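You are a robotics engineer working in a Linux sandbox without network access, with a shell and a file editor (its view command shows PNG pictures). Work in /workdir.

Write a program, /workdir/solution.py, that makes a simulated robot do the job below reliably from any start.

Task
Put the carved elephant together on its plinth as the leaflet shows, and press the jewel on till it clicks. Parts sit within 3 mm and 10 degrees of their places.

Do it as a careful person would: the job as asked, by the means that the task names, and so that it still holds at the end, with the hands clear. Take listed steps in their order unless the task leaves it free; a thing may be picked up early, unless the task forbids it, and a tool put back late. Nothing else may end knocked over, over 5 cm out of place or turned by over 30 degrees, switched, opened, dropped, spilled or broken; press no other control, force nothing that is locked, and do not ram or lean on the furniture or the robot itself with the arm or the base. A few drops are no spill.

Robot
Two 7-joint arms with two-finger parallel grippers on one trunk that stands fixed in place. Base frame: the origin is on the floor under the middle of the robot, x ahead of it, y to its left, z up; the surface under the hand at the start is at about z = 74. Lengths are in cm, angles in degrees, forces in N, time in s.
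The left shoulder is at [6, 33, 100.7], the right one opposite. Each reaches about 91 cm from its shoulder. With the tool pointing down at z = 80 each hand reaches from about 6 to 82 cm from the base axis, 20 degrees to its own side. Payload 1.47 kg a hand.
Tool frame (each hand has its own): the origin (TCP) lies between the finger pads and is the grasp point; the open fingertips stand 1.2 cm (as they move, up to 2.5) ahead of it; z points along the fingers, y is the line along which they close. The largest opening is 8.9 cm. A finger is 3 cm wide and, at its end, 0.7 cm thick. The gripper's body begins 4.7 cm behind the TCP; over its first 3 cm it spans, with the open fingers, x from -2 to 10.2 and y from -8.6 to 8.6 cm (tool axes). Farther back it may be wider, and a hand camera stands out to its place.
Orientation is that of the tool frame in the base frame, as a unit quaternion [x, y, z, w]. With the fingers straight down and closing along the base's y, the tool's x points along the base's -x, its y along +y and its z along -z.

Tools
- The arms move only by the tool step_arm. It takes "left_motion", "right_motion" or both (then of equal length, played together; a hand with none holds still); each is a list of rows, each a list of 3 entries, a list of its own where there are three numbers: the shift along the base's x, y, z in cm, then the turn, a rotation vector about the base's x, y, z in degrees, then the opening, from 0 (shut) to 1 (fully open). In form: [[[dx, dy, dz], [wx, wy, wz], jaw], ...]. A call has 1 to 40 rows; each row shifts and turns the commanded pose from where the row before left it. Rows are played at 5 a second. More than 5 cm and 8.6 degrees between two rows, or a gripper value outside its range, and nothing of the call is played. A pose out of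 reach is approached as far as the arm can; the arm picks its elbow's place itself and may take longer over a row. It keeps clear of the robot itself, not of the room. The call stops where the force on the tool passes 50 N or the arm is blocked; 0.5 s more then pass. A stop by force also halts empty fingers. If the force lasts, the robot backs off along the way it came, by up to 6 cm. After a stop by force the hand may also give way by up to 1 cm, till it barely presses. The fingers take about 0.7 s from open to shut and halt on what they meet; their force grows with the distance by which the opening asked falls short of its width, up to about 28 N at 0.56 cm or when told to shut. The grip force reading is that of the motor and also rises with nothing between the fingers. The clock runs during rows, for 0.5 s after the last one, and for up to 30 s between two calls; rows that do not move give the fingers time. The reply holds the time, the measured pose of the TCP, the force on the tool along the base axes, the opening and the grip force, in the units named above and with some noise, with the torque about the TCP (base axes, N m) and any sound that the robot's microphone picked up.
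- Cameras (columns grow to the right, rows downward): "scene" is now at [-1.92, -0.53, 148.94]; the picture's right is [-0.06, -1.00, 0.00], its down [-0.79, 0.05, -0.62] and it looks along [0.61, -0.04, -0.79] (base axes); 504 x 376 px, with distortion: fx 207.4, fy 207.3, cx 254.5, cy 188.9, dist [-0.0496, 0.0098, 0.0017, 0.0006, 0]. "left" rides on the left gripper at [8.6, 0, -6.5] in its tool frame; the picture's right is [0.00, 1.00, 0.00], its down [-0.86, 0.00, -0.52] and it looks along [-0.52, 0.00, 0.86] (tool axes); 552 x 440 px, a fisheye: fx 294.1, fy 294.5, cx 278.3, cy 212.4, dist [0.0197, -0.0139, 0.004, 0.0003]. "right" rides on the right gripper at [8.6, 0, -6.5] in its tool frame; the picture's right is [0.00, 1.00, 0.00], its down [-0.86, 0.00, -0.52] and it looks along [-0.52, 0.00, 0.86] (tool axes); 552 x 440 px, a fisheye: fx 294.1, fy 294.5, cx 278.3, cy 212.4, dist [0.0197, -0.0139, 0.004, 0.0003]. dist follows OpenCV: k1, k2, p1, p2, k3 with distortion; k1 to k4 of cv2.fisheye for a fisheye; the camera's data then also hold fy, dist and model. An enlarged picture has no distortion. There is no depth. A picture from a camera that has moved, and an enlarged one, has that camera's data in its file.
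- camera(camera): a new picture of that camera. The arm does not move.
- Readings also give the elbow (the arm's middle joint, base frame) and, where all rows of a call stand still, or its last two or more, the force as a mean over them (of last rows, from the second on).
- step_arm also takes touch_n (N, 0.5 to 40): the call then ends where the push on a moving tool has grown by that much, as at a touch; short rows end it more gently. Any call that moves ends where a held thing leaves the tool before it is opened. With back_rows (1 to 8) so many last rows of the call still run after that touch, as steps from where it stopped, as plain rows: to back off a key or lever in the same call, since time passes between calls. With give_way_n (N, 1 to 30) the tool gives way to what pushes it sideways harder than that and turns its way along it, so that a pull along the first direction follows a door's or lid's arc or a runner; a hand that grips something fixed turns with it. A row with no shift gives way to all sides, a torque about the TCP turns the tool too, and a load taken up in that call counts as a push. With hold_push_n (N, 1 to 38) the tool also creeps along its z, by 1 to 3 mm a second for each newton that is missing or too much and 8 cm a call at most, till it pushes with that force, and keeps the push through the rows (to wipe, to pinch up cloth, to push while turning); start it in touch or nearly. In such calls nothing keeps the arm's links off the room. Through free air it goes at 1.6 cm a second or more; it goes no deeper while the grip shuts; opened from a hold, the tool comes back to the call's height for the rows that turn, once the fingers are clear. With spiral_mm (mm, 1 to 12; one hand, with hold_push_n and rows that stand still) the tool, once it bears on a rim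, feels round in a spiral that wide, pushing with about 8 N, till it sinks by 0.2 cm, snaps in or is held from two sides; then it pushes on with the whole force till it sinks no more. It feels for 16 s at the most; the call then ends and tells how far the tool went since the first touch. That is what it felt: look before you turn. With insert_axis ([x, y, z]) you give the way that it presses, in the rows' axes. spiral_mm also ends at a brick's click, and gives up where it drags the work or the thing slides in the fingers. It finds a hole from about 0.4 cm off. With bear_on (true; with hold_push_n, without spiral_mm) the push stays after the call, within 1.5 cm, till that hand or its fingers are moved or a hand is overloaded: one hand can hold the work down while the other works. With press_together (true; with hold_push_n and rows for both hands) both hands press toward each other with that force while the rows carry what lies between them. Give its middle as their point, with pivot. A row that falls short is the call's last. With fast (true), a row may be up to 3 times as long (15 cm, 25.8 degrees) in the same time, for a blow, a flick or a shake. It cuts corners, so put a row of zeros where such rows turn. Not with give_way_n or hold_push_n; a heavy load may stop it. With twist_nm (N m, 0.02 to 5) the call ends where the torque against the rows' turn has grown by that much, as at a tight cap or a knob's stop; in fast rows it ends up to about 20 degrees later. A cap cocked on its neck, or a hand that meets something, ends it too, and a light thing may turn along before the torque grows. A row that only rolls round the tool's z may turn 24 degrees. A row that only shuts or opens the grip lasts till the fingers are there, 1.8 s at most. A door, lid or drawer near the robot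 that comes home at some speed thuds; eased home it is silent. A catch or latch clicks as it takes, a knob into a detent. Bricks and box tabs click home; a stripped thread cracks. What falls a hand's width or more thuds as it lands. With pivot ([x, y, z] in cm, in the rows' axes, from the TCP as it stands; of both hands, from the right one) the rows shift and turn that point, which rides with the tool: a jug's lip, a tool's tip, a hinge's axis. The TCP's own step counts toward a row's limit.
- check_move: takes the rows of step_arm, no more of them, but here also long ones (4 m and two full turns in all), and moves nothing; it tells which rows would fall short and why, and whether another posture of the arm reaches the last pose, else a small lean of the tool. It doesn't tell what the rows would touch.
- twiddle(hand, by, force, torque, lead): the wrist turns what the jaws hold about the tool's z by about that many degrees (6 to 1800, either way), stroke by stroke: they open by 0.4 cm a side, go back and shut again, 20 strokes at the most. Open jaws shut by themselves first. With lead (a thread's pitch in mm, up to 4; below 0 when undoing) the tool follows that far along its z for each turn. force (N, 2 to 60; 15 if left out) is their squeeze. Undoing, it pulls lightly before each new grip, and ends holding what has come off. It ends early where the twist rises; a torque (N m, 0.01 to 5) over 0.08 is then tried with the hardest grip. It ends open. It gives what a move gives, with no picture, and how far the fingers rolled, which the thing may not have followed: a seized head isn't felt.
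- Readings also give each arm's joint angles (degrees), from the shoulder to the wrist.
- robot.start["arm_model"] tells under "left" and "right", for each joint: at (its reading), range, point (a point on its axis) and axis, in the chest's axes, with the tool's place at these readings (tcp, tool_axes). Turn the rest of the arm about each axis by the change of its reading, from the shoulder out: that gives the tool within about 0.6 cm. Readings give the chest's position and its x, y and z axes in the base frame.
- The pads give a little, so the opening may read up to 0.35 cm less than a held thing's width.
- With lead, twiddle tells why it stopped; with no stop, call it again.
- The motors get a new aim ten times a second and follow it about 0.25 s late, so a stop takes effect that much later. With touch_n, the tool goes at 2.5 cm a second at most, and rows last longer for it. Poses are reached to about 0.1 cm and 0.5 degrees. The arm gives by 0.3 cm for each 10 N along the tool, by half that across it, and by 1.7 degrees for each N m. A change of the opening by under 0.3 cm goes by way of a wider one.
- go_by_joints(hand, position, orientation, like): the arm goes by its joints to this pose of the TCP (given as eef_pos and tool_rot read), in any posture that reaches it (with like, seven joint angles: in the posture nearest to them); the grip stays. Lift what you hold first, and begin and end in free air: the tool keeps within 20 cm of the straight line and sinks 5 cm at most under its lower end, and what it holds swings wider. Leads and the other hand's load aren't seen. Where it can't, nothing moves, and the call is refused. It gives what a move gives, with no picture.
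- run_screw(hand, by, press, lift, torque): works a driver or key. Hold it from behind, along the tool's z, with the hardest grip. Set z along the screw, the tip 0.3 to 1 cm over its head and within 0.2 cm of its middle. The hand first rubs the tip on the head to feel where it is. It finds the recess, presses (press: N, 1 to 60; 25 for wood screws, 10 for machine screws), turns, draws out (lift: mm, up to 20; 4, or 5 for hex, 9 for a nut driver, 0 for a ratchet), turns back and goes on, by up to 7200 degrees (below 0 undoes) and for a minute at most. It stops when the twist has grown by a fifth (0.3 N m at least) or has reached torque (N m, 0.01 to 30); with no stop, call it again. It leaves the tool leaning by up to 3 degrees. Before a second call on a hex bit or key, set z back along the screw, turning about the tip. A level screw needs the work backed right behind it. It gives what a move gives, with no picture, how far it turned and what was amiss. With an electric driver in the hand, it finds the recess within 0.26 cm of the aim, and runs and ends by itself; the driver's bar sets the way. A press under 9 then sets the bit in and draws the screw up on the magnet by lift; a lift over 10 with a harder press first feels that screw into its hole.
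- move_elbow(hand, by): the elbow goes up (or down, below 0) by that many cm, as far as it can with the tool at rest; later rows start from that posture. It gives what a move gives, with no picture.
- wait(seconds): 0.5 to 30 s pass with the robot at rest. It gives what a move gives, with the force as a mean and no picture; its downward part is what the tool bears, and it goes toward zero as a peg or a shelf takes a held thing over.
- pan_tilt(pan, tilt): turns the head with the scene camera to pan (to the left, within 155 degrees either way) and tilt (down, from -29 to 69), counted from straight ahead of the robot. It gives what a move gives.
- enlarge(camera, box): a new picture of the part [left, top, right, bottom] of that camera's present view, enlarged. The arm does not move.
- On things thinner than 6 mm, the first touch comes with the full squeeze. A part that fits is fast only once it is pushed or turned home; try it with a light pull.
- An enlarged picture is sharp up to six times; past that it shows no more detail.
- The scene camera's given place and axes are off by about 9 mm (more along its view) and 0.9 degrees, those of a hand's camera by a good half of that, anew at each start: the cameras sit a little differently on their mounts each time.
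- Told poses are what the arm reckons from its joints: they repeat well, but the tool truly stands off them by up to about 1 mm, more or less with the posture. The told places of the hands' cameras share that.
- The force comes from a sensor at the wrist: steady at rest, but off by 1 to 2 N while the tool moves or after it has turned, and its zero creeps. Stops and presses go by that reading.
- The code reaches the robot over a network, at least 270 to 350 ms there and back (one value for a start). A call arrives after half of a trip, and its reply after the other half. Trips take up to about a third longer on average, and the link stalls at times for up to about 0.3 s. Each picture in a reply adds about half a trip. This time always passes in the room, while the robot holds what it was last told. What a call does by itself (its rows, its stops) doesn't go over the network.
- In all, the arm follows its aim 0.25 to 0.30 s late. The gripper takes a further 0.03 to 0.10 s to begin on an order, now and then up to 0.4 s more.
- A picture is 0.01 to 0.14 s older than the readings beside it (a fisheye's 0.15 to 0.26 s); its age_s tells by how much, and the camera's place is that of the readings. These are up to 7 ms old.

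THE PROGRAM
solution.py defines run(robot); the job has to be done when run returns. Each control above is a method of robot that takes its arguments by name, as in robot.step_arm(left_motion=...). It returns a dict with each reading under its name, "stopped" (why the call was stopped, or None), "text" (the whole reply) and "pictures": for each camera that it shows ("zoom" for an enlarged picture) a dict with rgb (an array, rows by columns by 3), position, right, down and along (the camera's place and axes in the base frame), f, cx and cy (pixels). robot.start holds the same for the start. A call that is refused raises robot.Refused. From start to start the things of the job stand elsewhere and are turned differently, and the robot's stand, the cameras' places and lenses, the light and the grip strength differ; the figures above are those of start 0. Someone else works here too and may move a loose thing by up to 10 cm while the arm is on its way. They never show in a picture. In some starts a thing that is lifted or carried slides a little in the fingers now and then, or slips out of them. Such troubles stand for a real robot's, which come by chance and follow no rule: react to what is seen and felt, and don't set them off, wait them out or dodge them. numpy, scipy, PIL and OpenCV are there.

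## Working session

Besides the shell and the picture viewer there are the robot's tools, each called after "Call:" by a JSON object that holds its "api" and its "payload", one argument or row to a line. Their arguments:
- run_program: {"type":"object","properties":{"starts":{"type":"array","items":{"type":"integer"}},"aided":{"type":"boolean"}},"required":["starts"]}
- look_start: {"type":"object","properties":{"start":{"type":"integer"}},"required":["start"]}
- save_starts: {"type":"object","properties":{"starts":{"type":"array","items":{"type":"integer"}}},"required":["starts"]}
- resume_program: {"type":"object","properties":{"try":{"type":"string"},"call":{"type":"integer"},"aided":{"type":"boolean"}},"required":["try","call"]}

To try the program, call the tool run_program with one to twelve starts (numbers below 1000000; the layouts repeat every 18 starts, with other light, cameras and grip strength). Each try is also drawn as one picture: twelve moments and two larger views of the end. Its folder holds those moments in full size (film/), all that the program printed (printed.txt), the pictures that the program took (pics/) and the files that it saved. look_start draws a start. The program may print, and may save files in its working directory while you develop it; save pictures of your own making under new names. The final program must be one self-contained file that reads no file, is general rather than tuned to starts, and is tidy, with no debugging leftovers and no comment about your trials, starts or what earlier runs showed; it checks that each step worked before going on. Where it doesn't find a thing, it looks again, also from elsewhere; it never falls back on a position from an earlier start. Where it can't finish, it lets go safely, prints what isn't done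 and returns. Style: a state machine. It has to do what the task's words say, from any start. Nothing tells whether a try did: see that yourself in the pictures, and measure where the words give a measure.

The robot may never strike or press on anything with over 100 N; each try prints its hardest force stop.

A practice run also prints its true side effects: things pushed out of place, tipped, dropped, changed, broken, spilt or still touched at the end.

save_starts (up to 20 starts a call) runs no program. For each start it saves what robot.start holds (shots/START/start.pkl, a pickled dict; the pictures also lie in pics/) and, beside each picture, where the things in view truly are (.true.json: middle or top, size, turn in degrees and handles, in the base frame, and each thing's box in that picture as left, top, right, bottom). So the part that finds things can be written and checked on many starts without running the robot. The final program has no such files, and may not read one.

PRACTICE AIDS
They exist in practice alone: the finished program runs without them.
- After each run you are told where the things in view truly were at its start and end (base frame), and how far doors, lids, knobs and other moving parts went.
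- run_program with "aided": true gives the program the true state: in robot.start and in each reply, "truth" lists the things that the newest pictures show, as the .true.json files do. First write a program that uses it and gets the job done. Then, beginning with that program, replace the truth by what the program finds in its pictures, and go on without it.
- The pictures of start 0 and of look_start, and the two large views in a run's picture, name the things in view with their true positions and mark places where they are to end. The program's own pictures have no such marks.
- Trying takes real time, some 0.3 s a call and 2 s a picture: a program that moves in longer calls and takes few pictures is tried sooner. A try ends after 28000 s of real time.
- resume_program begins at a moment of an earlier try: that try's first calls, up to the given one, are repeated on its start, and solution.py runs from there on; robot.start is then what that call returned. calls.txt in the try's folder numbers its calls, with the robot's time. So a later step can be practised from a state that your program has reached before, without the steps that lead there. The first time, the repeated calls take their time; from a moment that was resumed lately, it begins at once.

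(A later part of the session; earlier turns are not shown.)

```bash
cd /workdir && cat src/25_kinds.py && cat src/40_arm.py
```

```text
class Grip(NamedTuple):
    """Where the pads may touch a part.  The more ticklish, the more it matters that this is well inside their edges."""
    middle: tuple
    closing: np.ndarray
    width: float
    cost: float = 0.0
    ticklish: float = 1.0


@dataclass(eq=False)
class Kind:
    """A sort of thing.

    rests: its directions that may point down when it lies about.
    period: the least turn about its z that makes no difference.
    depth: how far it slides onto its carrier.
    passable: whether it has room for both hands at once.
    """
    name: str
    shape: Shape
    rests: tuple = (-Z,)
    period: int = 360
    grips: tuple = ()
    depth: float = 0.0
    passable: bool = True

    @property
    def step(self):
        """The spacing of the places at which it is sought."""
        return min(0.25 + 0.07 * self.shape.radius, 1.5)

    @cached_property
    def spins(self):
        return np.array([turn(Z, angle) for angle in range(0, 360, self.period)])

    def resting(self, down, yaw=0):
        """The pose in which it rests on a level surface, with its middle over the origin."""
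        pose = turn(Z, yaw) @ swing(down, -Z)
        return shift(*-apply(pose, self.shape.centre)[:2], -apply(pose, self.shape.points)[:, 2].min()) @ pose

    def resting_poses(self, rests):
        step = 12 if self.shape.radius > 6 else 15
        return [self.resting(down, yaw) for down in rests
                for yaw in range(0, self.period if abs(unit(down)[2]) == 1 else 360, step)]

    def places(self, middle, half):
        return middle + grid(*[np.arange(-h, h + 1e-6, self.step) for h in half])


def fan(middle, angles, width, cost):
    """Grips whose closing direction is turned from y about z by each of the angles."""
    return [Grip(middle, apply(turn(Z, angle), Y), width, cost) for angle in angles]


ROUND = 15
PLINTH = Kind("plinth", plinth_shape(), period=180)
LEG = Kind("leg", leg_shape(), (-Z, X), ROUND, depth=1.0,
           grips=[Grip((0, 0, 4.3), Y, 2.5), Grip((0, 0, 0.5), Y, 2.4, 1)])
BODY = Kind("body", body_shape(), (-Z, Y, -Y), depth=0.9,
            grips=[Grip((0.3, 0, 2.2), Y, 5.8)])
SADDLE = Kind("saddle", saddle_shape(), (-Z, Z, X, Y), 180, depth=2.3,
              grips=[Grip((0, 0, -2.1), Y, 6.8), Grip((0, 0, 0.2), X, 4.6, 0.5), Grip((0, 0, 1.0), Y, 2.8, 1)])
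HEAD = Kind("head", head_shape(), (-Z, Y, -Y, -X, Z - 0.25 * X), depth=1.6,
            grips=[Grip((0, 0, 2.4), Y, 4.5), Grip((0, 0, 2.2), Z, 4.4, 0.5), *fan((0, 0, 2.4), (-45, 45), 4.5, 2.2)])
TUSK = Kind("tusk", tusk_shape(), (X,), ROUND, depth=1.1,
            grips=[*[Grip((0, 0, z), Y, width, cost, 0.4) for z, width, cost in
                     ((1.0, 0.85, 0), (1.45, 0.85, 0), (1.85, 0.8, 0.5), (2.3, 0.75, 1.5), (0.1, 0.86, 1))],
                   Grip((0, 0, 1.44), Z, 5.28, 0.5, 3)])
EAR = Kind("ear", ear_shape(), (X, -X), depth=1.0,
           grips=[Grip((0, 1.7, 0.8), X, 0.55), Grip((0, 2.5, -2.0), X, 0.55, 1.5), Grip((0, 2.0, -1.0), Z, 4.9, 1.5)])
TAIL = Kind("tail", tail_shape(), (Y, -Y, 0.15 * Z - X), depth=1.0,
            grips=[Grip((0, 0, 0.65), Y, 1.1, 0, 0.6), Grip((-0.1, 0, 0), Z, 1.97, 0.5, 0.8),
                   Grip((0.18, 0, -0.04), Z + 0.36 * X, 2.0, 1), Grip((0.18, 0, -0.04), Z + 0.8 * X, 1.9, 2),
                   Grip((-0.48, 0, -0.03), Z - 0.55 * X, 2.3, 1, 1.5), Grip((-0.73, 0, -0.15), X - 0.8 * Z, 2.45, 1, 1.5),
                   Grip((-0.82, 0, -0.1), X, 2.75, 2, 1.5), Grip((-0.82, 0, -1.47), X + 1.7 * Z, 5.5, 3, 3),
                   *[Grip((-2.03, 0, -2.9), closing, 0.9, 1.2, 3) for closing in (X, Y, X + Y, X - Y)]])
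CUP = Kind("cup", cup_shape(), (-Z, Z + 0.5 * X, X), 90, depth=1.0,
           grips=[*fan((0, 0, 1.5), (15, 45, 75), 4.1, 0), Grip((0, 0, 2.7), Y, 0.6, 2)])
JEWEL = Kind("jewel", jewel_shape(), (-Z, X - 0.2 * Z, X + 0.25 * Z), ROUND, depth=0.95, passable=False,
             grips=[Grip((0, 0, 1.4), Y, 2.3)])
EAR_HOLDER = Kind("ear holder", ear_holder_shape())
TUSK_REST = Kind("tusk rest", tusk_rest_shape())
LEG_HOLDER = Kind("leg holder", leg_holder_shape(), period=180)
LEAFLET = Kind("leaflet", leaflet_shape())
TABLE = Kind("table", table_shape())
FINGER = Kind("finger", finger_shape())

# What a holder holds, in which poses, and with how much play.
BERTHS = {
    EAR_HOLDER: (EAR, [shift(x, -1.60, HOLDER_TOP + 0.03) @ turn(X, -3) for x in (0, 6.60)], (0.06, 2)),
    TUSK_REST: (TUSK, [shift(-1.48, y, 1.77) @ turn(Y, 89) for y in (2.48, -2.48)], (0.05, 0.06, 0.3, 1, 1.5, 0.01)),
}


# ------------------------------------------------------------ robot models
# A ball is (x, y, z, radius).  A posture is seven joint angles.

FULL_OPENING = 8.89
REST_POSTURE = np.array([-38, -26, 36, 104, 15, 98, 0], float)


def fingertip(width):
    """How far the fingertips stand ahead of the TCP at an opening."""
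    return np.sqrt(5.5 ** 2 - (width / 2 - 0.9) ** 2) - 3.0


def pad_margin(deep, aside):
    """How far inside a pad's rounded edge a point is that lies so far behind its tip and beside its middle."""
    beyond = np.array([0.5 - deep, abs(aside) - 1.0])
    return 0.5 - length(np.maximum(beyond, 0)) - min(beyond.max(), 0)


def balls(radius, xs, ys, zs):
    return grid(xs, ys, zs, [radius])


FINGER_BALLS = np.vstack([
    balls(0.15, (-1.05, -0.35, 0.35, 1.05), (0.15, 0.57), [-0.15]),
    balls(0.15, (-1.35, 1.35), (0.15, 0.57), [-0.33]),
    balls(0.36, (-1.2, 1.2), [0.36], (-0.75, -1.4, -2.1, -2.9, -3.7)),
    balls(0.36, (-0.42, 0.42), [0.36], [-0.6]),
    balls(0.69, (-0.3, 0.3), [0.69], (-1.45, -2.3, -3.3)),
    balls(1.0, (-0.5, 0.5), [1.1], [-4.7])])
PALM_BALLS = np.vstack([
    balls(2.0, (-1.2, 1.2), (-3.7, -1.25, 1.25, 3.7), [-6.2]),
    balls(3.9, [0], (-1.9, 1.9), [-9.8]),
    balls(4.7, [0], [0], (-13.5, -17.0)),
    balls(1.6, [0], (-4.6, 4.6), [-16.5]),
    [(9.4, 0, -7.7, 2.8), (5.5, 0, -10.6, 1.8), (-4.2, 0, -9.8, 3.0)]])


def gripper_balls(widths):
    """The gripper at each of the openings, in its tool frame."""
    w = np.asarray(widths, float)[:, None]
    finger = FINGER_BALLS + np.stack([0 * w, w / 2, fingertip(w), 0 * w], -1)
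    knee = np.stack([0 * w, 4.6 + 0.37 * w, -3.9 - 0.12 * w - 0.02 * w ** 2, 1.2 + 0 * w], -1)
    links = [knee + share * (finger[:, -1:] * (0, 1, 1, 1) - knee) for share in (0, 0.35, 0.7)]
    side = np.concatenate([finger, *links], 1)
    return np.concatenate([side, side * (1, -1, 1, 1), np.tile(PALM_BALLS, (len(w), 1, 1))], 1)


def carried(poses, local_balls):
    """Balls moved by each of the poses."""
    centres = apply(poses, local_balls[..., :3])
    return np.concatenate([centres, np.broadcast_to(local_balls[..., 3:], centres.shape[:-1] + (1,))], -1)


def lowest(moving):
    return (moving[..., 2] - moving[..., 3]).min(-1)


def ball_gaps(moving, fixed):
    """The least gap between each set of moving balls and the fixed ones."""
    a, b = np.float32(moving), np.float32(fixed)
    squares = ((length(a[..., :3]) ** 2)[..., None] + (length(b[..., :3]) ** 2)[..., None, :]
               - 2 * a[..., :3] @ np.swapaxes(b[..., :3], -1, -2))
    return (np.sqrt(np.abs(squares)) - a[..., 3:] - b[..., None, :, 3]).min((-1, -2), initial=np.inf)


def angle_about(axis, u, v):
    """The turn about the axis that takes u toward v."""
    return np.degrees(np.arctan2(np.cross(u, v) @ axis, (u * v).sum(-1) - (u @ axis) * (v @ axis)))


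def angles_for(axis, u, v, product):
    """The two turns of u about the axis that give it this dot product with v; NaN if there is none."""
    cosine = (product - (u @ axis) * (v @ axis)) / (length(np.cross(axis, u)) * length(np.cross(axis, v)) + 1e-9)
    spread = np.where(np.abs(cosine) < 1.0001, np.degrees(np.arccos(np.clip(cosine, -1, 1))), np.nan)
    return angle_about(axis, u, v)[..., None] + spread[:, None] * SIDES


class Arm:
    """The kinematics of one arm, from the robot's own account of its joints."""
    ROLLS = np.arange(-168, 169, 6)
    LONGEST = 64.3
    LEVERS = np.radians([60, 60, 45, 50, 22, 26, 10])

    def __init__(self, start, name):
        model, chest = start["arm_model"][name], pose_from(start["chest position"], start["chest axes"])
        self.at, self.limits = np.array(model["at"]), np.transpose(model["range"])
        self.points, self.axes = apply(chest, model["point"]), unit(model["axis"] @ chest[:3, :3].T)
        self.tool = chest @ pose_from(model["tcp"], model["tool_axes"])
        self.shoulder = self.points[0]
        self.links, self.link_balls = self.clothe()
        self.refused = []

    def clothe(self):
        """Balls round the links, and for each the number of joints that move it."""
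        shoulder, _, top, elbow, wrist, _, flange = self.points
        hinge, bend, nod = self.axes[1::2] * np.sign(self.axes[0] @ Z)
        forearm = self.axes[4] * np.sign(self.axes[4] @ (wrist - elbow))
        parts = [(0, shoulder - d * Z, 6) for d in (8, 15, 22)]
        parts += [(2, shoulder + s * (top - shoulder) + d * hinge, 6) for s in (0, 0.45) for d in (0, 7)]
        parts += [(3, shoulder + 0.75 * (top - shoulder), 5.5), (3, elbow, 5.5), (4, elbow - 7.5 * bend, 7.0)]
        parts += [(4, wrist - 27 * forearm - 6.0 * bend, 6.0)]
        parts += [(4, wrist - d * forearm, 5) for d in (25, 19)]
        parts += [(5, wrist - d * forearm - e * nod, 4.6) for d, e in ((13, 1), (7, 4), (0, 5.3))]
        parts += [(6, wrist + nod, 4.8)] + [(6, flange - d * self.tool[:3, 2], 4.9) for d in (6, 9, 11.5)]
        return np.array([link for link, _, _ in parts]), np.array([(*at, radius) for _, at, radius in parts])

    def joint(self, number, angles):
        return turns(self.axes[number], angles, self.points[number])

    def forward(self, postures):
        """The tool's pose and the links' balls in each posture."""
        moved, centres = np.eye(4), np.tile(self.link_balls, (len(postures), 1, 1))
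        for number, angles in enumerate(np.transpose(postures - self.at)):
            moved = moved @ self.joint(number, angles)
            rows = self.links == number + 1
            centres[:, rows] = carried(moved, self.link_balls[rows])
        return moved @ self.tool, centres

    def stretch(self, tools):
        """The least distance from shoulder to wrist with the tool in each pose."""
        wrist = apply(inverse(self.tool), self.points[5])
        shoulder = np.einsum("...ji,...j", tools[..., :3, :3], self.shoulder - tools[..., :3, 3])
        return np.hypot(length(shoulder[..., :2]) - length(wrist[:2]), shoulder[..., 2] - wrist[2])

    def solve(self, tools):
        """For each tool pose, a row of postures that reach it and how awkward each is (infinite if none)."""
        shoulder, elbow, wrist, axes = self.shoulder, self.points[3], self.points[5], self.axes
        hands = ((tools @ inverse(self.tool))[:, None] @ self.joint(6, self.at[6] - self.ROLLS)).reshape(-1, 4, 4)
        back = np.einsum("nji,nj->ni", hands[:, :3, :3], shoulder - hands[:, :3, 3]) - wrist
        upper, lower = shoulder - elbow, wrist - elbow
        bends = angles_for(axes[3], lower, upper, (upper @ upper + lower @ lower - length(back) ** 2) / 2)[:, 1]
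        toward = apply(self.joint(3, -bends), shoulder) - wrist
        nods = angles_for(axes[5], back, axes[4], toward @ axes[4])
        rows, branches = np.nonzero(np.isfinite(nods) & (length(back) < self.LONGEST)[:, None])
        bends, nods = bends[rows], nods[rows, branches]
        twists = angle_about(axes[4], apply(turns(axes[5], nods), back[rows, None])[:, 0], toward[rows])
        rest = hands[rows] @ self.joint(5, -nods) @ self.joint(4, -twists) @ self.joint(3, -bends)
        pointing = rest[:, :3, :3] @ axes[2]
        rolls = self.ROLLS[rows % len(self.ROLLS)] - self.at[6]
        postures, costs = np.zeros((len(hands), 2, 2, 7)), np.full((len(hands), 2, 2), np.inf)
        for branch, lifts in enumerate(angles_for(axes[1], axes[2], axes[0], pointing @ axes[0]).T):
            pans = angle_about(axes[0], apply(turns(axes[1], lifts), axes[2]), pointing)
            left = turns(axes[1], -lifts) @ turns(axes[0], -pans) @ rest
            swivels = angle_about(axes[2], axes[3], left[:, :3, :3] @ axes[3])
            found = (np.stack([pans, lifts, swivels, bends, twists, nods, rolls], 1) + self.at + 180) % 360 - 180
            room = np.minimum(found - self.limits[0], self.limits[1] - found).min(1)
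            cost = (length(found / (120, 200, 70, np.inf, 130, np.inf, 300)) ** 2 + np.maximum(0, 1 - room / 20)
                    + np.maximum(0, length(back[rows]) - self.LONGEST + 3) / 3 + np.clip(2 - found[:, 5] / 10, 0, 1.5))
            for _, goal in self.refused:
                cost += np.maximum(0, 5 - length(found - goal) / 10)
            postures[rows, branches, branch] = found
            costs[rows, branches, branch] = np.where((room > 6) & (cost < 4), cost, np.inf)
        return postures.reshape(len(tools), 4 * len(self.ROLLS), 7), costs.reshape(len(tools), 4 * len(self.ROLLS))

    def follow(self, tools, postures):
        """For each tool pose the posture nearest to a given one, and by how much the joints differ."""
        options, costs = self.solve(tools)
        change = np.where(np.isfinite(costs), length(options - postures[..., None, :]), np.inf)
        return options[np.arange(len(tools)), change.argmin(1)], change.min(1)


def told_pose(picture):
    return pose_from(picture["position"], [picture[axis] for axis in ("right", "down", "along")])


class Camera:
    """A camera whose lens rides on a carrier; the robot tells where it believes the lens to be."""

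    def __init__(self, name, picture, carrier, wobble):
        self.name, self.carrier, self.wobble = name, carrier, wobble
        self.mount = inverse(carrier.pose) @ told_pose(picture)
        self.lens = Thing(local=self.mount, parent=carrier)
        self.size = np.array(picture["rgb"].shape[1::-1])
        self.focal, self.centre = picture["f"], np.array([picture["cx"], picture["cy"]])

    def window(self, point, radius):
        """The part of the picture that shows a ball, or None if its middle is out of view."""
        seen = apply(inverse(self.lens.pose), point)
        angle, spread = np.radians(angle_between(seen, Z)), np.arctan2(radius, length(seen))
        if self.name == "scene":
            slope = np.tan(min(angle, 1.1))
            angle, spread = slope * (1 - 0.04 * slope ** 2), spread * (1 + 0.6 * slope ** 2)
        middle = self.centre + self.focal * angle * unit(seen[:2])
        if np.minimum(middle, self.size - middle).min() < 20:
            return None
        half = np.clip(self.focal * spread / self.size[1], 1 / 12, 1 / 2) * self.size
        middle = np.clip(middle, half, self.size - half)
        return [int(v) for v in (*(middle - half), *(middle + half))]


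class Hand:
    """An arm with its gripper and camera, as last read."""

    def __init__(self, start, name):
        self.name, self.arm, self.tool = name, Arm(start, name), Thing()
        self.bulk = len(PALM_BALLS) + len(self.arm.links)
        self.fingers = [Thing(FINGER, parent=self.tool) for _ in SIDES]
        self.posture = self.width = self.force = self.load = self.load_width = self.other = None
        self.read(start)
        self.opening, self.trail, self.tries = self.width, [], 0
        self.camera = Camera(name, start["pictures"][name], self.tool, wobble=(0.06, 0.08))

    def read(self, reply):
        spin = Rotation.from_quat(reply[f"{self.name}_tool_rot"]).as_rotvec(degrees=True)
        self.tool.local = shift(*reply[f"{self.name}_eef_pos"]) @ turn(spin)
        self.posture = np.array(reply[f"{self.name}_joint angles"], float)
        self.force = np.array(reply[f"{self.name}_contact_force"], float)
        self.width = reply[f"{self.name}_width"]
        for finger, yaw in zip(self.fingers, (0, 180)):
            finger.local = turn(Z, yaw) @ shift(0, self.width / 2, fingertip(self.width))

    def unload(self, carrier=None):
        part, self.load = self.load, None
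        part.put(part.pose, carrier)
        return part

    def tool_balls(self):
        """The gripper and its load, in the tool frame."""
        local = gripper_balls([self.width])[0]
        if self.load is None:
            return local
        return np.vstack([np.insert(apply(self.load.local, self.load.shape.skin), 3, 0.1, axis=1), local])

    def balls(self, postures=None):
        """Load, gripper and arm in each posture, or as they stand."""
        if postures is None:
            return np.vstack([carried(self.tool.pose, self.tool_balls()), self.arm.forward(self.posture[None])[1][0]])
        tools, links = self.arm.forward(postures)
        return np.concatenate([carried(tools, self.tool_balls()), links], 1)
```

```bash
cd /workdir && cat dev/hook.py && cat dev/picks.py && cat dev/dry.py && cat mk.sh bang.sh lf.sh && cat dev/ed.py dev/ld.py
```

```text
# ===================== development hook =====================
import builtins, pickle, time, os, glob, io, traceback, types
cv2.setNumThreads(1)
np.set_printoptions(suppress=True, precision=2, linewidth=220)
_LOG = open('log.txt', 'w'); _D = dict(calls=0, clock=0.0, pic=0, truth={}, job=None, t0=time.time())
def log(*a): builtins.print('%4d %6.1f' % (_D['calls'], _D['clock']), *a, file=_LOG, flush=True)
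def print(*a):
    log('!!', *a)
    if a[0].startswith(('Not', 'The', 'CRASH')): builtins.print(' '.join(map(str, a))[:90])
class _Robot:
    def __init__(s, r): s._r = r; s.start = r.start; s.Refused = r.Refused
    def __getattr__(s, name):
        def call(**kw):
            try: r = getattr(s._r, name)(**kw)
            except s._r.Refused as e: log('REFUSED', name, e); raise
            _D['calls'] += 1; _D['clock'] = r.get('clock', _D['clock'])
            if r.get('truth'): _D['truth'] = r['truth']
            h = kw.get('hand') or next((k[:-7] for k in kw if k.endswith('_motion')), None)
            if h:
                heard = [l for l in r['text'].split('\n') if any(w in l for w in ('sound', 'heard', 'click', 'thud'))]
                extra = 'dq %.0f' % np.abs(np.subtract(kw['like'], r[h + '_joint angles'])).max() if 'like' in kw else 'rows %d %s' % (len(kw[h + '_motion']), {k: v for k, v in kw.items() if not k.endswith('_motion')} or '')
                log('   ', name[:4], h[0], np.array(r[h + '_eef_pos']), 'F', r[h + '_contact_force'], 'w', r[h + '_width'], 'q', np.round(r[h + '_joint angles']).astype(int), extra, (r['stopped'] or '')[:150], *heard)
            return r
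        return call
def _draw(view, things, scene, size=330):
    sc = size / view.size[1]; im = cv2.resize((255 * (view.rgb[..., ::-1] / 255) ** .7).astype(np.uint8), None, fx=sc, fy=sc, interpolation=cv2.INTER_AREA)
    for k, t in enumerate(things):
        for p in (view.outline(t, scene, 5 / sc).pixels + .5) * sc: im[int(p[1]), int(p[0])] = (0, 255, 0) if k == 0 else (255, 255, 0)
    cv2.putText(im, '%s %.2f/%.2f' % (view.camera.name, *view.support(things[0], scene)), (3, 12), 0, .42, (0, 255, 255), 1)
    return im
def _sheet(views, things, tag, size=330):
    if not views: return
    job = _D['job']; sc = job.world.scene(); ims = [_draw(v, things + [f for h in job.rig.hands for f in h.fingers], sc, size) for v in views]
    rows = [np.hstack(ims[k:k + 4]) for k in range(0, len(ims), 4)]; w = max(r.shape[1] for r in rows)
    cv2.imwrite('d%04d_%s.jpg' % (_D['calls'], tag), np.vstack([np.pad(r, ((0, 0), (0, w - r.shape[1]), (0, 0))) for r in rows]), [1, 92])
def _true(t):
    c = [x for x in _D['truth'] or [] if x['name'].endswith(t.kind.name)]
    if not c: return ''
    x = min(c, key=lambda x: length(t.centre - x['centre'])); return 'true-est %s yaw %s/%.0f tilt %s' % (x['centre'] - t.centre, x.get('yaw'), heading(t.pose), x.get('tilt'))
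_fit = Study.fit
def _fit2(s, reach):
    before = s.subject.pose; r = _fit(s, reach); job = _D['job']
    log('  fit', s.subject.kind.name, [v.camera.name[0] for v in s.views], 'moved', twist(inverse(before) @ s.subject.pose), 'doubt %.3f' % s.doubt(), 'sup', np.array(s.support(s.subject)),
        *(['ref', np.array(s.support(s.reference)), 'err', np.array(next((t for t in job.steps if t.part is s.subject), job.step).error(s.subject))] if s.reference else []), _true(s.subject))
    _sheet(s.views, [s.subject] + [t for t in s.things if t is not s.subject], job.state.name.lower() + '_' + s.subject.kind.name); return r
Study.fit = _fit2
_stock = Eyes.take_stock
def _stock2(s, views, *a, **k):
    old = list(s.world.things); r = _stock(s, views, *a, **k)
    log('  stock', ', '.join('%s %.2f %s' % (t.kind.name, support(views, t, s.world.scene())[0], t.centre[:2].round()) for t in s.world.things if t not in old), 'MISSING', [k.name for k in s.missing().elements()])
    _sheet(views, s.world.known(), 'stock', 376); return r
Eyes.take_stock = _stock2
_cal = Eyes.calibrate
def _cal2(s):
    views = _cal(s); w = s.world; _sheet(views[6:], w.of(PLINTH) + w.known(), 'cal')
    log('  cal table', twist(w.table.pose) - [*TABLE_HALF, 0, 0, 0], 'leaflet', twist(w.of(LEAFLET)[0].pose), 'plinth', twist(w.of(PLINTH)[0].pose), _true(w.of(PLINTH)[0]))
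    for c in [s.head] + [h.camera for h in w.hands]: log('  lens', c.name, twist(inverse(c.mount) @ c.lens.local), [twist(v.wobble.local)[:3].round(2).tolist() for v in views[6:] if v.camera is c])
Eyes.calibrate = _cal2
def _named(): return {k: v for k, v in globals().items() if isinstance(v, (type, Kind, Shape, types.FunctionType)) and getattr(v, '__module__', None) == __name__}
class _P(pickle.Pickler):
    def persistent_id(s, o):
        if isinstance(o, _Robot): return 'robot'
        if isinstance(o, State): return 'State.' + o.name
        return s.ids.get(id(o))
class _U(pickle.Unpickler):
    def persistent_load(s, n): return s.robot if n == 'robot' else eval(n)
def _save(job):
    if job.state.name in ('PICK', 'APPROACH', 'DONE'): return
    keep = job.study, job.stances; job.stances = {}
    if job.state.name != 'PLAN': job.study = None
    else:
        for v in job.study.views: v.__dict__.pop('colours', None)
    with open('s%04d_%s.pkl' % (_D['calls'], job.state.name), 'wb') as f:
        p = _P(f); N = _named(); p.ids = {id(v): k for k, v in N.items()}; p.ids.update({id(v.shape): k + '.shape' for k, v in N.items() if isinstance(v, Kind)}); p.dump(job)
    job.study, job.stances = keep
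def _load(path, robot):
    u = _U(open(path, 'rb')); u.robot = robot; job = u.load()
    for h in job.rig.hands: h.__dict__.setdefault('trail', []); h.__dict__.setdefault('tries', 0)
    for h in job.rig.hands: h.arm.__dict__.setdefault('refused', [])
    job.eyes.__dict__.setdefault('phantoms', []); job.__dict__.setdefault('troubles', Counter()); job.__dict__.setdefault('accessible', set())
    return job
def _wrap(name):
    f = getattr(Job, name)
    def g(job):
        _D['job'] = job; _save(job); t = time.process_time(); log(name.upper(), job.step.name, '(real %.0f cpu %.0f)' % (time.time() - _D['t0'], t))
        if STOP and (job.step.name, name.upper()) == STOP: return State.DONE
        r = f(job)
        if name in ('plan', 'route') and job.stance: s = job.stance; log('  stance', s.hand.name, 'cost %.1f tilt %.0f' % (s.cost, angle_between(s.tool[:3, 2], -Z)), 'tip', apply(s.grasp, [0, 0, fingertip(s.width)]), 'dir', s.grasp[:3, 2], 'q', s.posture.round())
        return r
    setattr(Job, name, g)
for _s in State:
    if _s is not State.DONE: _wrap(_s.name.lower())
Job.PATIENCE = 7
def run(robot):
    robot = _Robot(robot)
    try:
        if RESUME: _D['calls'] = int(os.path.basename(RESUME)[1:5]); _load('/workdir/' + RESUME, robot).run()
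        else: Job(robot).run()
    except Exception as e: log(traceback.format_exc()); print("CRASH", repr(e))
    log('END real %.0f cpu %.0f' % (time.time() - _D['t0'], time.process_time()))
import sys,glob,re
run,kind=sys.argv[1:3]
for d in sorted(glob.glob(f'/workdir/runs/{run}_start{sys.argv[3] if len(sys.argv)>3 else "*"}')):
    L=open(d+'/log.txt').read().split('\n'); st=None; out=[]; state=step=''; te=''
    for l in L:
        m=re.match(r'\s*(\d+)\s+[\d.]+ ([A-Z_]{4,}) (.*?) \(real',l)
        if m:
            state,step=m[2],m[3]
            if kind in step:
                if state in('PICK','HAND_OVER'): out.append(f"\n {m[1]} {state[0]} {st} te{te}")
                if state in('SET_DOWN','RELEASE','MEND'): out.append(state[:3])
            continue
        if kind not in step: continue
        if 'true-est' in l: te=re.search(r'true-est (\[.*?\])',l)[1]
        if 'stance' in l: st=re.search(r'stance (.*) q \[',l)[1].replace('right','r').replace('left','l').replace('cost ','c').replace('tilt ','t').replace(' tip','').replace(' dir','')
        if state in('PICK','HAND_OVER') and 'step' in l:
            if 'stopped' in l: out.append('T')
            if 'rows 2 ' in l and 'touch' in prev: out.append('w'+re.search(r' w (\S+)',l)[1])
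        if 'step' in l: prev=l if 'rows 1 ' not in l else prev if 'prev' in dir() else l
        if '!!' in l and 'neither' not in l and 'Not done' not in l and 'no place' not in l: out.append('!'+l.split()[0]+' '+l.split(': ')[-1][4:30])
    s=' '.join(out); s=re.sub(r'\[ +','[',s); s=re.sub(r' +\]',']',s); s=re.sub(r'(?<!\n) +',' ',s); s=re.sub(r'\b0\.(\d)',r'.\1',s); s=re.sub(r'-?0\.(?!\d)','0',s); s=re.sub('(SET )+','SET ',s)
    if s: print(d.split('start')[1],s)
"""dry run of the state machine with a kinematic robot and perfect sight: dry.py RUN_startS/sNNNN ..."""
exec(open('/workdir/dev/ld.py').read())
def about(p,m): return shift(*p)@m@shift(*-p)
class Dry:
    class Refused(Exception): pass
    def __init__(s,job): s.job=job; s.start={}; s.q={h.name:h.posture.copy() for h in job.rig.hands}; s.w={h.name:h.width for h in job.rig.hands}; s.H={h.name:h for h in job.rig.hands}; s.clock=0; s.pics=0
    def pose(s,n): return s.H[n].arm.forward(s.q[n][None])[0][0]
    def reply(s,stopped=None):
        r=dict(stopped=stopped,text='heard: snap',clock=s.clock)
        for n in s.q: P=s.pose(n); r.update({n+'_eef_pos':P[:3,3],n+'_tool_rot':Rotation.from_matrix(P[:3,:3]).as_quat(),n+'_joint angles':s.q[n],n+'_contact_force':[0,0,0],n+'_width':round(s.w[n],2)})
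        return r
    def wait(s,seconds): s.clock+=.9; return s.reply()
    def go_by_joints(s,hand,position,orientation,like): s.clock+=1.2+np.abs(s.q[hand]-like).max()/55; s.q[hand]=np.array(like); return s.reply()
    def enlarge(s,camera,box):
        c=s.job.eyes.head if camera=='scene' else s.H[camera].camera; P=c.carrier.pose@c.mount; s.pics+=1
        return dict(text="",pictures=dict(zoom=dict(rgb=np.zeros((c.size[1],c.size[0],3),np.uint8),f=c.focal*.7,cx=c.centre[0],cy=c.centre[1],position=P[:3,3],right=P[:3,0],down=P[:3,1],along=P[:3,2])))
    def step_arm(s,left_motion=None,right_motion=None,**kw):
        n='left' if left_motion else 'right'; rows=left_motion or right_motion; h=s.H[n]; st=s.job.state.name; s.clock+=.9+.2*len(rows)
        d=np.sum([r[0] for r in rows],0); w=np.sum([r[1] for r in rows],0); stop=None; assert len(rows)<=40 and max(length(np.array(r[1])) for r in rows)<8.6
        if kw and h.load and st in('INSERT','SET_DOWN','PRESS'):
            left=s.job.step.error(h.load)[1] if st!='SET_DOWN' else (h.balls()[:-h.bulk]@(0,0,1,-1)).min()-s.job.world.table.pose[2,3]
            if length(d)>left: d=unit(d)*left; stop='touch'
        if length(d)+length(w)>1e-3:
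            P=s.pose(n); G=shifted(about(P[:3,3],turn(w))@P,d); q,c=h.arm.follow(G[None],s.q[n])
            if np.isfinite(c[0]): s.q[n]=q[0]
            else: s.notes.append('short@'+st)
        o=rows[-1][2]*FULL_OPENING; s.w[n]=o if o>0 else s.w[n] if h.load else s.job.stance.width if st in('PICK','HAND_OVER') else 0
        return s.reply(stop)
def match(*a,**k): pass
def support(*a,**k): return 1.,1.
_sheet=lambda *a,**k:None
_look=Eyes.look
def _look2(s,camera,point,radius):
    if _look(s,camera,point,radius): v=s.imagine(camera,camera.lens.pose[:3,3],point,radius); v.camera=camera; return v
Eyes.look=_look2
def dry(p,prep=None):
    global _LOG,print
    job=load(p); _LOG=open('/workdir/v/dry_%s.txt'%p.split('/')[0].split('start')[1],'w'); r=Dry(job); r.notes=[]; job.rig.robot=_Robot(r); t0=time.time(); _D['calls']=0
    print=lambda *a:(log('!!',*a),r.notes.append(' '.join(a)[:70]))
    if not job.steps[1].part:
        pl=job.steps[0].part
        if pl.pose[:2,0]@pl.centre[:2]>0: pl.local=pl.local@turn(Z,180)
        job.steps=leaflet_steps(pl,job.rig.hands[0].arm.shoulder); job.state=State.CHOOSE
    if prep: prep(job)
    job.run(); _dump(job,'/workdir/runs/dry/%s.pkl'%p.split('/')[0].split('start')[1]); T=open(_LOG.name).read()
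    builtins.print(p,'sim %.0f calls %d pics %d cpu %.0f'%(r.clock,_D['calls'],r.pics,time.time()-t0),'HO',re.findall(r'HAND_OVER (.*?) \(',T),'SD',re.findall(r'SET_DOWN (.*?) \(',T),dict(Counter(r.notes)),'costs',[c for c in re.findall(r'stance \w+ cost (\S+)',T) if float(c)>4],flush=True)
if 'dry.py' in sys.argv[0]:
    for p in sys.argv[1:]: dry(p)
#!/bin/bash
# mk.sh [resume pickle|-] [stop step] [stop state]: development build
cd /workdir; cat src/*.py dev/hook.py > solution.py
R=None; [ -n "$1" ] && [ "$1" != - ] && R="'$1'"; S=None; [ -n "$2" ] && S="('$2','$3')"
echo "RESUME=$R; STOP=$S" >> solution.py; python3 -m py_compile solution.py; rm -rf __pycache__
python3 dev/lint.py
#!/bin/bash
for d in /workdir/runs/$1_start*; do echo "== ${d##*start} $(grep END $d/log.txt | sed 's/.*END//')"; grep '!!' $d/log.txt | sed -E 's/^ *([0-9]+) +[0-9.]+ !!/\1/; s/Not done: ([^,]*).*/ND \1/' | cut -c1-130 | uniq -c -f1 | sed -E 's/^ +1 //; s/^ +([0-9]+) /\1x /'; done
#!/bin/bash
# lf.sh RUN from to : everything, compacted
awk -v a=${2:-0} -v b=${3:-99999} '$1>=a && $1<=b' /workdir/runs/$1/log.txt | grep -v "go_b" | sed -E 's/ +/ /g; s/\[ /[/g; s/ \]/]/g; s/^ ([0-9]+) [0-9.]+/\1/; s/'"'"'//g; s/, /,/g; s/ q \[[^]]*\] rows/ r/; s/stopped in row.*asked/TOUCH/; s/\b0\.([0-9])/.\1/g; s/\(real.*//; s/ F \[[^]]*\] w/ w/; s/ doubt / d/; s/ yaw .*//; s/ q \[.*//' | cut -c1-${W:-190}
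def ed(path, *pairs):
    p='/workdir/'+path; s=open(p).read()
    for a,b in zip(pairs[::2],pairs[1::2]):
        assert s.count(a)==1,(path,s.count(a),a[:80]); s=s.replace(a,b)
    open(p,'w').write(s)
def between(path,a,b,new):
    p='/workdir/'+path; s=open(p).read(); assert s.count(a)==1,(s.count(a),a); i=s.index(a); j=s.index(b,i+len(a)) if b else len(s)
    open(p,'w').write(s[:i]+new+s[j:])
exec(open('/workdir/dev/dv.py').read())
os.chdir('/workdir/v'); exec(open('/workdir/dev/hook.py').read()); RESUME=STOP=None; print=builtins.print; _LOG=sys.stdout
def load(p):
    j=_load(sorted(glob.glob('/workdir/runs/'+p+'*.pkl'))[0],None); _D['job']=j; return j
_save=lambda j:None
def _dump(job,path):
    job.study=None; job.stances={}
    with open(path,'wb') as f:
        p = _P(f); N = _named(); p.ids = {id(v): k for k, v in N.items()}; p.ids.update({id(v.shape): k + '.shape' for k, v in N.items() if isinstance(v, Kind)}); p.dump(job)
def show(s): return '%s c%.1f w%.1f tilt%.0f tip%s dir%s x%s q%s'%(s.hand.name[0],s.cost,s.width,angle_between(s.tool[:3, 2], -Z),apply(s.grasp, [0, 0, fingertip(s.width)]),s.grasp[:3,2],s.grasp[:3,0],s.posture.round())
def pic(run,call):
    d=glob.glob('/workdir/runs/'+run)[0]
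    calls=[int(l.split()[0]) for l in open(d+'/calls.txt') if 'enlarge' in l]
    fs=sorted(glob.glob(d+'/pics/*_zoom.png'),key=lambda f:int(os.path.basename(f).split('_')[0]))
    f=fs[calls.index(call)-len(calls)]; p=json.load(open(f[:-3]+'json')); p['rgb']=cv2.imread(f)[...,::-1].copy(); return p
def views_of(j,run,calls):
    out=[]
    for c in calls:
        p=pic(run,c); cam=j.eyes.head
        if p['rgb'].shape[:2]!=(376,504) and p['position'][2]<140:
            last=[l.split() for l in open('/workdir/runs/'+run+'/log.txt') if l.split()[2:3] in (['go_b'],['step']) and int(l.split()[0])<c][-1]
            cam=j.rig.hands['lr'.index(last[3])].camera
        out.append(j.eyes.view(cam,p,p['rgb']))
        if cam is not j.eyes.head: out[-1].spheres=NO_BALLS
    return out
```

```bash
cd /workdir && cat src/70_eyes.py
```

```text
# ----------------------------------------------------------------- looking

def leverage(thing, point, slacks):
    """How a thing shifts at a point, and how it turns, for each freedom of the slacks."""
    table = np.zeros((6, len(slacks), 6))
    for column, slack in enumerate(slacks):
        if thing is not None and thing.rides_on(slack.thing):
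            frame = slack.thing.pose @ slack.frame
            table[:3, column, :3] = table[3:, column, 3:] = frame[:3, :3]
            table[:3, column, 3:] = np.radians(np.cross(frame[:3, :3].T, point - frame[:3, 3]).T)
    return table.reshape(6, -1)


class Study:
    """Gathers views till it is clear where a subject is, by itself or against a reference.

    The first of the slacks is the subject's own.
    """
    BEARINGS = [(azimuth, elevation) for elevation in (12, 30, 50, 72) for azimuth in range(-135, 136, 30)]

    def __init__(self, eyes, subject, slacks, point, radius, reference=None):
        self.eyes, self.world = eyes, eyes.world
        self.subject, self.reference, self.slacks, self.point, self.radius = subject, reference, slacks, point, radius
        self.things = [slack.thing for slack in slacks if slack.thing.kind]
        self.views, self.information = [], np.diag(np.concatenate([slack.deviations for slack in slacks]) ** -2.0)

    def promise(self, view):
        """The information on the slacks that a view gives."""
        slacks = self.slacks + [Slack(view.wobble, view.camera.wobble)]
        matrix = np.diag(np.concatenate([np.zeros(6 * len(self.slacks)), slacks[-1].deviations ** -2.0]))
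        scale = view.scale(self.point)
        for thing in self.things:
            if length(thing.centre - self.point) < self.radius + thing.shape.radius:
                outline = view.outline(thing, self.world.scene(), 0.4 * scale)
                table = sensitivity(view, thing, outline, slacks) / (0.07 * scale + 1.2)
                table *= np.where(length(outline.contrasts) > 0.3, 1, 0.4)[:, None]
                matrix += table.T @ table * min(1, 40 / max(len(table), 1), len(table) / 12)
        return matrix[:-6, :-6] - matrix[:-6, -6:] @ np.linalg.solve(matrix[-6:, -6:], matrix[-6:, :-6])

    def doubt(self, more=0):
        """The expected error (cm) in the worst direction; turns count as at the end of a short lever."""
        table = leverage(self.subject, self.point, self.slacks) - leverage(self.reference, self.point, self.slacks)
        axis = self.subject.pose[:3, 2] * (self.subject.kind.period == ROUND)
        table[3:] = 0.03 * (np.eye(3) - np.outer(axis, axis)) @ table[3:]
        return np.sqrt(np.linalg.eigvalsh(table @ np.linalg.solve(self.information + more, table.T))[-1])

    def look(self, camera):
        """Adds a picture by the camera as it stands, if the subject is in its sight."""
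        foreseen = self.eyes.imagine(camera, camera.lens.pose[:3, 3], self.point, self.radius)
        if foreseen.outline(self.subject, self.world.scene(), 6).share > 0.15:
            view = self.eyes.look(camera, self.point, self.radius)
            if view:
                self.views.append(view)
                self.information = self.information + self.promise(view)

    def look_from_elsewhere(self, hand):
        """Takes a free hand to a handy place where its camera helps much.  Tells whether there is such a place."""
        doubts, options = [], []
        for azimuth, elevation in self.BEARINGS:
            direction = apply(turn(Z, azimuth) @ turn(Y, elevation), X)
            foreseen = self.eyes.imagine(hand.camera, self.point - 28 * direction, self.point, self.radius, hand)
            more = self.promise(foreseen)
            doubts.append((self.doubt(more) + 0.1 * self.doubt(more - 0.9 * self.information), direction))
        for doubt, direction in sorted(doubts, key=by_score):
            if len(options) < 16:
                options += [(cost + 5 * np.log(doubt), posture)
                            for cost, posture in self.eyes.vantages(hand, self.point, direction)]
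        if not self.eyes.take_vantage(hand, options):
            return False
        self.look(hand.camera)
        return True

    def fit(self, reach):
        wobbles = [Slack(view.wobble, view.camera.wobble, np.eye(4)) for view in self.views]
        match(self.views, self.things, self.slacks + wobbles, self.world.scene(), reach)

    def cast_about(self, offsets):
        """Where the subject fits poorly, fits it again from each offset of its slack and keeps the best."""
        subject, own = self.subject, self.slacks[0]
        score, share = self.support(subject)
        if score > 0.7 or share == 0 or self.doubt() > 0.15:
            return self
        tried = [(score + 0.08, subject.local)]
        for six in offsets:
            subject.local = own.rest @ untwist(six) @ inverse(own.frame)
            slack = Slack(subject, 2 * own.deviations, frame=own.frame)
            match(self.views, [subject], [slack], self.world.scene(), 0.8)
            fit, seen = self.support(subject)
            tried.append((fit * min(1, 1.5 * seen / share), subject.local))
            if tried[-1][0] > 0.8:
                break
        subject.local = max(tried, key=by_score)[1]
        own.rest = subject.local @ own.frame
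        self.fit(0.3)
        return self

    def support(self, thing):
        return support(self.views, thing, self.world.scene())

    def refutes(self, thing):
        score, share = self.support(thing)
        return score < 0.45 and share > 0.25

    def pursue(self, cameras, helper, tolerance, reach):
        """Looks with the cameras as they stand, then with the helping hand from elsewhere if doubt remains."""
        for camera in cameras:
            self.look(camera)
        for _ in range(2):
            if helper is None or self.doubt() < tolerance or not self.look_from_elsewhere(helper):
                break
        self.fit(reach)
        return self


class Eyes:
    """Takes pictures with the three cameras and keeps the world's things up to date."""
    STOCK = {PLINTH: 1, SADDLE: 1, BODY: 1, HEAD: 1, LEG: 4, JEWEL: 1, CUP: 1,
             EAR_HOLDER: 1, LEG_HOLDER: 1, TUSK_REST: 1, EAR: 2, TUSK: 2, TAIL: 1}

    def __init__(self, rig):
        self.rig, self.world, self.head, self.phantoms = rig, rig.world, None, []

    def screens(self, *hands):
        """Balls round all of the arms but their fingers."""
        return np.vstack([hand.balls()[-hand.bulk:] for hand in hands])

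    def imagine(self, camera, eye, point, radius, moved=None):
        """The view of a point that a camera would have from some place, with one hand out of the picture."""
        lens = Thing(local=swing(Z, point - eye), parent=Thing(local=shift(*eye)))
        focal = min(camera.size[1] / 2 * length(point - eye) / radius, 6 * camera.focal)
        hands = [hand for hand in self.rig.hands if hand is not moved]
        frozen = {moved.tool: shift(0, 0, 0)} if moved else {}
        return View(lens, focal, camera.size / 2, camera.size, None, frozen, self.screens(*hands), camera)

    def look(self, camera, point, radius):
        """An enlarged picture of a ball, or None if the camera faces away from it."""
        window = camera.window(point, radius)
        if window is None:
            return None
        self.rig.settle()
        picture = self.rig.ask("enlarge", camera=camera.name, box=window)["pictures"]["zoom"]
        return self.view(camera, picture, picture["rgb"])

    def view(self, camera, picture, rgb):
        if camera is not self.head:
            camera.carrier.local = told_pose(picture) @ inverse(camera.mount)
        frozen = {thing: thing.local for hand in self.rig.hands for thing in [hand.tool] + hand.fingers}
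        return View(camera.lens, picture["f"], (picture["cx"], picture["cy"]), rgb.shape[1::-1], rgb, frozen,
                    self.screens(*self.rig.hands), camera)

    def vantages(self, hand, point, direction, distances=(22, 28, 36)):
        """The best few postures, each after its cost, in which a hand's camera sees a point in that direction."""
        ray = shift(*point) @ swing(Z, direction)
        choices = grid(range(0, 360, 30), distances, (0, -20))
        lenses = np.array([ray @ turn(Z, roll) @ shift(0, 0, -far) @ turn(X, aim) for roll, far, aim in choices])
        others = hand.other.balls()
        postures, costs = self.world.postures(hand, lenses @ inverse(hand.camera.mount), others, haste=0.01)
        costs += 0.03 * choices[:, 1]
        rows = np.argsort(costs)[:min(np.isfinite(costs).sum(), 12)]
        rows = rows[self.world.arm_clearance(hand, postures[rows], others) > 2.6][:2]
        return list(zip(costs[rows], postures[rows]))

    def take_vantage(self, hand, options):
        """Takes a hand to the best of some vantages to which there is a short way.  Tells whether there is one."""
        for _, posture in sorted(options, key=by_score)[:10]:
            if len(self.world.way(hand, posture) or ()) in (1, 2):
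                self.rig.travel(hand, posture)
                return True
        return False

    def find_table(self, pan):
        """Turns the head and seeks the table and the leaflet.  The head's camera is tied to the table from then on."""
        self.rig.act("pan_tilt", pan=pan, tilt=50)
        picture = self.rig.ask("camera", camera="scene")["pictures"]["scene"]
        matrix = np.array([[picture["f"], 0, picture["cx"]], [0, picture["fy"], picture["cy"]], [0, 0, 1]])
        self.head = Camera("scene", picture, Thing(local=told_pose(picture)), wobble=(0.15, 0.1))
        whole = [self.view(self.head, picture, cv2.undistort(picture["rgb"], matrix, np.array(picture["dist"])))]
        ahead = LEAFLET.places(np.array([75, -5, TABLE_HEIGHT]), (25, 25, 0))
        leaflets = search(whole, LEAFLET, turns(Z, np.arange(-20, 21, 5)), ahead, [], enough=0.4)
        if not leaflets:
            raise Setback("the leaflet is not in sight")
        under = TABLE.places(leaflets[0].pose[:3, 3] - 7 * X, (9, 21, 0))
        tables = search(whole, TABLE, turns(Z, [-3, 0, 3]), under, [], enough=0.3)
        if not tables:
            raise Setback("the table is not in sight")
        table, leaflet = tables[0], leaflets[0]
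        tiles = self.tiles(table)
        for views, reach in ((whole, 3), (tiles, 1)):
            match(views, [table], [Slack(table, (2, 2, 1.5, 1, 1, 2))], leaflets, reach)
        self.head.carrier.put(self.head.carrier.pose, table)
        table.local = shift(*table.pose[:2, 3], TABLE_HEIGHT) @ turn(Z, heading(table.pose))
        leaflet.put(leaflet.pose, table)
        for views, reach in ((whole, 4), (whole + tiles, 1)):
            match(views, leaflets, [resting_slack(leaflet, 3)], tables, reach)
        self.world.table, self.world.things = table, leaflets
        return tiles

    def tiles(self, table):
        views = [self.look(self.head, spot, 16.5) for spot in apply(table.pose, grid((14, -17), (31, 0, -31), [0]))]
        return [view for view in views if view]

    def missing(self):
        return Counter(self.STOCK) - Counter(thing.kind for thing in self.world.things)

    def haunts(self, kind, thorough):
        """Pairs of poses and places in which a kind of thing is sought, the likelier first."""
        table = self.world.table.pose[:3, 3]
        if thorough or kind not in (EAR, TUSK):
            places = kind.places(table, TABLE_HALF)
            places = places[LEAFLET_ROOM.distance(apply(inverse(self.world.of(LEAFLET)[0].pose), places + Z), 1) > 0]
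            poses = kind.resting_poses(kind.rests if thorough or kind is TAIL else kind.rests[:1])
            yield poses, places
            if thorough and kind.grips:
                beside = self.world.clearance(np.insert(places + 3 * Z, 3, 0, axis=1)[:, None]) < FAR
                yield poses, np.vstack([places[beside] + up * Z for up in (0.7, 1.8)])

    def review(self, views):
        """Strikes out the things that are gone from their places, and tells whether there were any."""
        world, gone = self.world, []
        for thing in world.things:
            if thing.parent is None:
                gone.append(thing)
            elif thing.kind is not LEAFLET and thing.parent.kind in (TABLE, *BERTHS):
                score, share = support(views, thing, world.scene())
                if score < 0.6 and share > 0.4:
                    match(views, [thing], [resting_slack(thing, 0.3, 3)], world.scene(), 0.5)
                    if support(views, thing, world.scene())[0] < 0.5:
                        gone.append(thing)
        for thing in gone:
            if thing.kind is PLINTH:
                self.follow_plinth(views, thing)
            else:
                world.things = [other for other in world.things if not other.rides_on(thing)]
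                self.phantoms.append(thing)
        return bool(gone)

    def follow_plinth(self, views, plinth):
        """Seeks the plinth, with all that is on it, round the place where it was."""
        group = [thing for thing in self.world.things if thing.rides_on(plinth)]
        riders = [(thing.kind, inverse(plinth.pose) @ thing.pose) for thing in group if thing is not plinth]
        found = search(views, PLINTH, turns(Z, heading(plinth.pose) + np.arange(-84, 85, 12)),
                       PLINTH.places(plinth.pose[:3, 3], (14, 14, 0)), self.world.known(*group), riders=riders)
        if not found:
            raise Setback("the plinth is not in sight")
        plinth.put(found[0].pose, self.world.table)

    def scout(self, hands, kind, last_seen):
        """Looks down on the table with the hands' cameras till a thing turns up, first where the head cannot see."""
        spots = apply(self.world.table.pose, grid(np.arange(-30, 20, 2), np.arange(-44, 45, 2), [0.5]))
        eye, wanted = self.head.lens.pose[:3, 3], self.missing()[kind]
        odds = 0.03 + (length((spots - last_seen)[:, :2]) < 8)
        for thing in self.world.known(*self.world.of(LEAFLET))[1:]:
            back = inverse(thing.pose)
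            odds += np.isfinite(thing.shape.cast(apply(back, eye), unit(spots - eye) @ back[:3, :3].T)).any(1)
        neighbours = cdist(spots, spots) < 13
        while odds.sum() > 0.5 and self.missing()[kind] == wanted:
            patch = neighbours[(neighbours @ odds).argmax()]
            spot = np.average(spots[patch], 0, odds[patch])
            odds[patch] = 0
            hand = min(hands, key=lambda h: length(h.arm.shoulder - spot))
            self.rig.park(hand.other)
            toward = swing(X, (spot - hand.arm.shoulder) * (1, 1, 0))
            for elevation in (88, 72, 55):
                if self.take_vantage(hand, self.vantages(hand, spot, apply(toward @ turn(Y, elevation), X), (34, 40))):
                    self.take_stock([self.look(hand.camera, spot, 16)], thorough=True)
                    break

    def take_stock(self, views, thorough):
        """Adds the missing things that the views show: first the plain ones, then those among or behind them."""
        for enough in (0.72, 0.6)[-len(self.missing()):]:
            for kind in self.missing():
                for poses, places in self.haunts(kind, thorough):
                    count, known = self.missing()[kind], self.world.known()
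                    if not count:
                        break
                    for thing in search(views, kind, poses, places, known, count, enough, phantoms=self.phantoms):
                        thing.put(thing.pose, self.world.table)
                        self.world.things.append(thing)
            self.fill_berths(views)

    def reconsider(self, study):
        """Seeks a loose part anew, in all its resting poses, if close views do not bear it out well."""
        part, kind = study.subject, study.subject.kind
        score = study.support(part)[0]
        if score < 0.75:
            places = kind.places(np.append(part.centre[:2], self.world.table.pose[2, 3]), (3, 3, 0))
            for view in study.views[-2:]:
                for found in search([view], kind, kind.resting_poses(kind.rests), places, self.world.known(part)):
                    fit = settle(study.views, [found], self.world.known(part))
                    if fit > score + 0.05:
                        score = fit
                        part.put(found.pose, self.world.table)
                        study.slacks[0] = resting_slack(part)

    def fill_berths(self, views):
        for holder in [thing for thing in self.world.things if thing.kind in BERTHS]:
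            kind, berths, _ = BERTHS[holder.kind]
            for thing in [Thing(kind, berth, holder) for berth in berths]:
                if self.missing()[kind] and all(length(thing.centre - t.centre) > 2 for t in self.world.of(kind)):
                    match(views, [thing], [resting_slack(thing)], self.world.scene(), 0.15)
                    if support(views, thing, self.world.scene())[0] > 0.5:
                        self.world.things.append(thing)

    def calibrate(self):
        """Finds how the cameras truly sit, by looking at the things round the plinth from several sides."""
        world, table, plinth = self.world, self.world.table, self.world.of(PLINTH)[0]
        marks = [thing for thing in world.things if angle_between(thing.pose[:3, 2], Z) < 1 and thing.parent is table]
        slacks = [Slack(table, (2, 2, 0.3, 0.02, 0.02, 1.5)), Slack(self.head.lens, (1, 0.7))]
        slacks += [resting_slack(thing, 0.4, 3) for thing in marks]
        views = self.tiles(table)
        for hand in self.rig.hands:
            slacks.append(Slack(hand.camera.lens, (0.5, 0.5, 0.9, 0.5, 0.5, 0.5), hand.camera.mount))
            toward = swing(X, (plinth.centre - hand.arm.shoulder) * (1, 1, 0))
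            count = len(views)
            for azimuth, elevation, far in ((0, 65, 38), (-65, 45, 24), (65, 45, 24), (0, 30, 26), (0, 88, 22)):
                direction = apply(toward @ turn(Z, azimuth) @ turn(Y, elevation), X)
                if self.take_vantage(hand, self.vantages(hand, plinth.centre, direction, (far, far + 6))):
                    views.append(self.look(hand.camera, plinth.centre, 0.5 * far))
                    reach = 1.2 if len(views) > count + 1 else 3.0
                    match(views[6:], marks, slacks[:1] + slacks[2 + len(marks):], world.scene(), reach)
            if len(views) < count + 3 or support(views[count:], plinth, world.scene())[0] < 0.5:
                raise Setback(f"the {hand.name} camera got no good views of the plinth")
            self.rig.park(hand)
        wobbles = [Slack(view.wobble, view.camera.wobble) for view in views if view.camera is not self.head]
        match(views, marks + [table], slacks + wobbles, world.scene(), 0.7)
        return views
```

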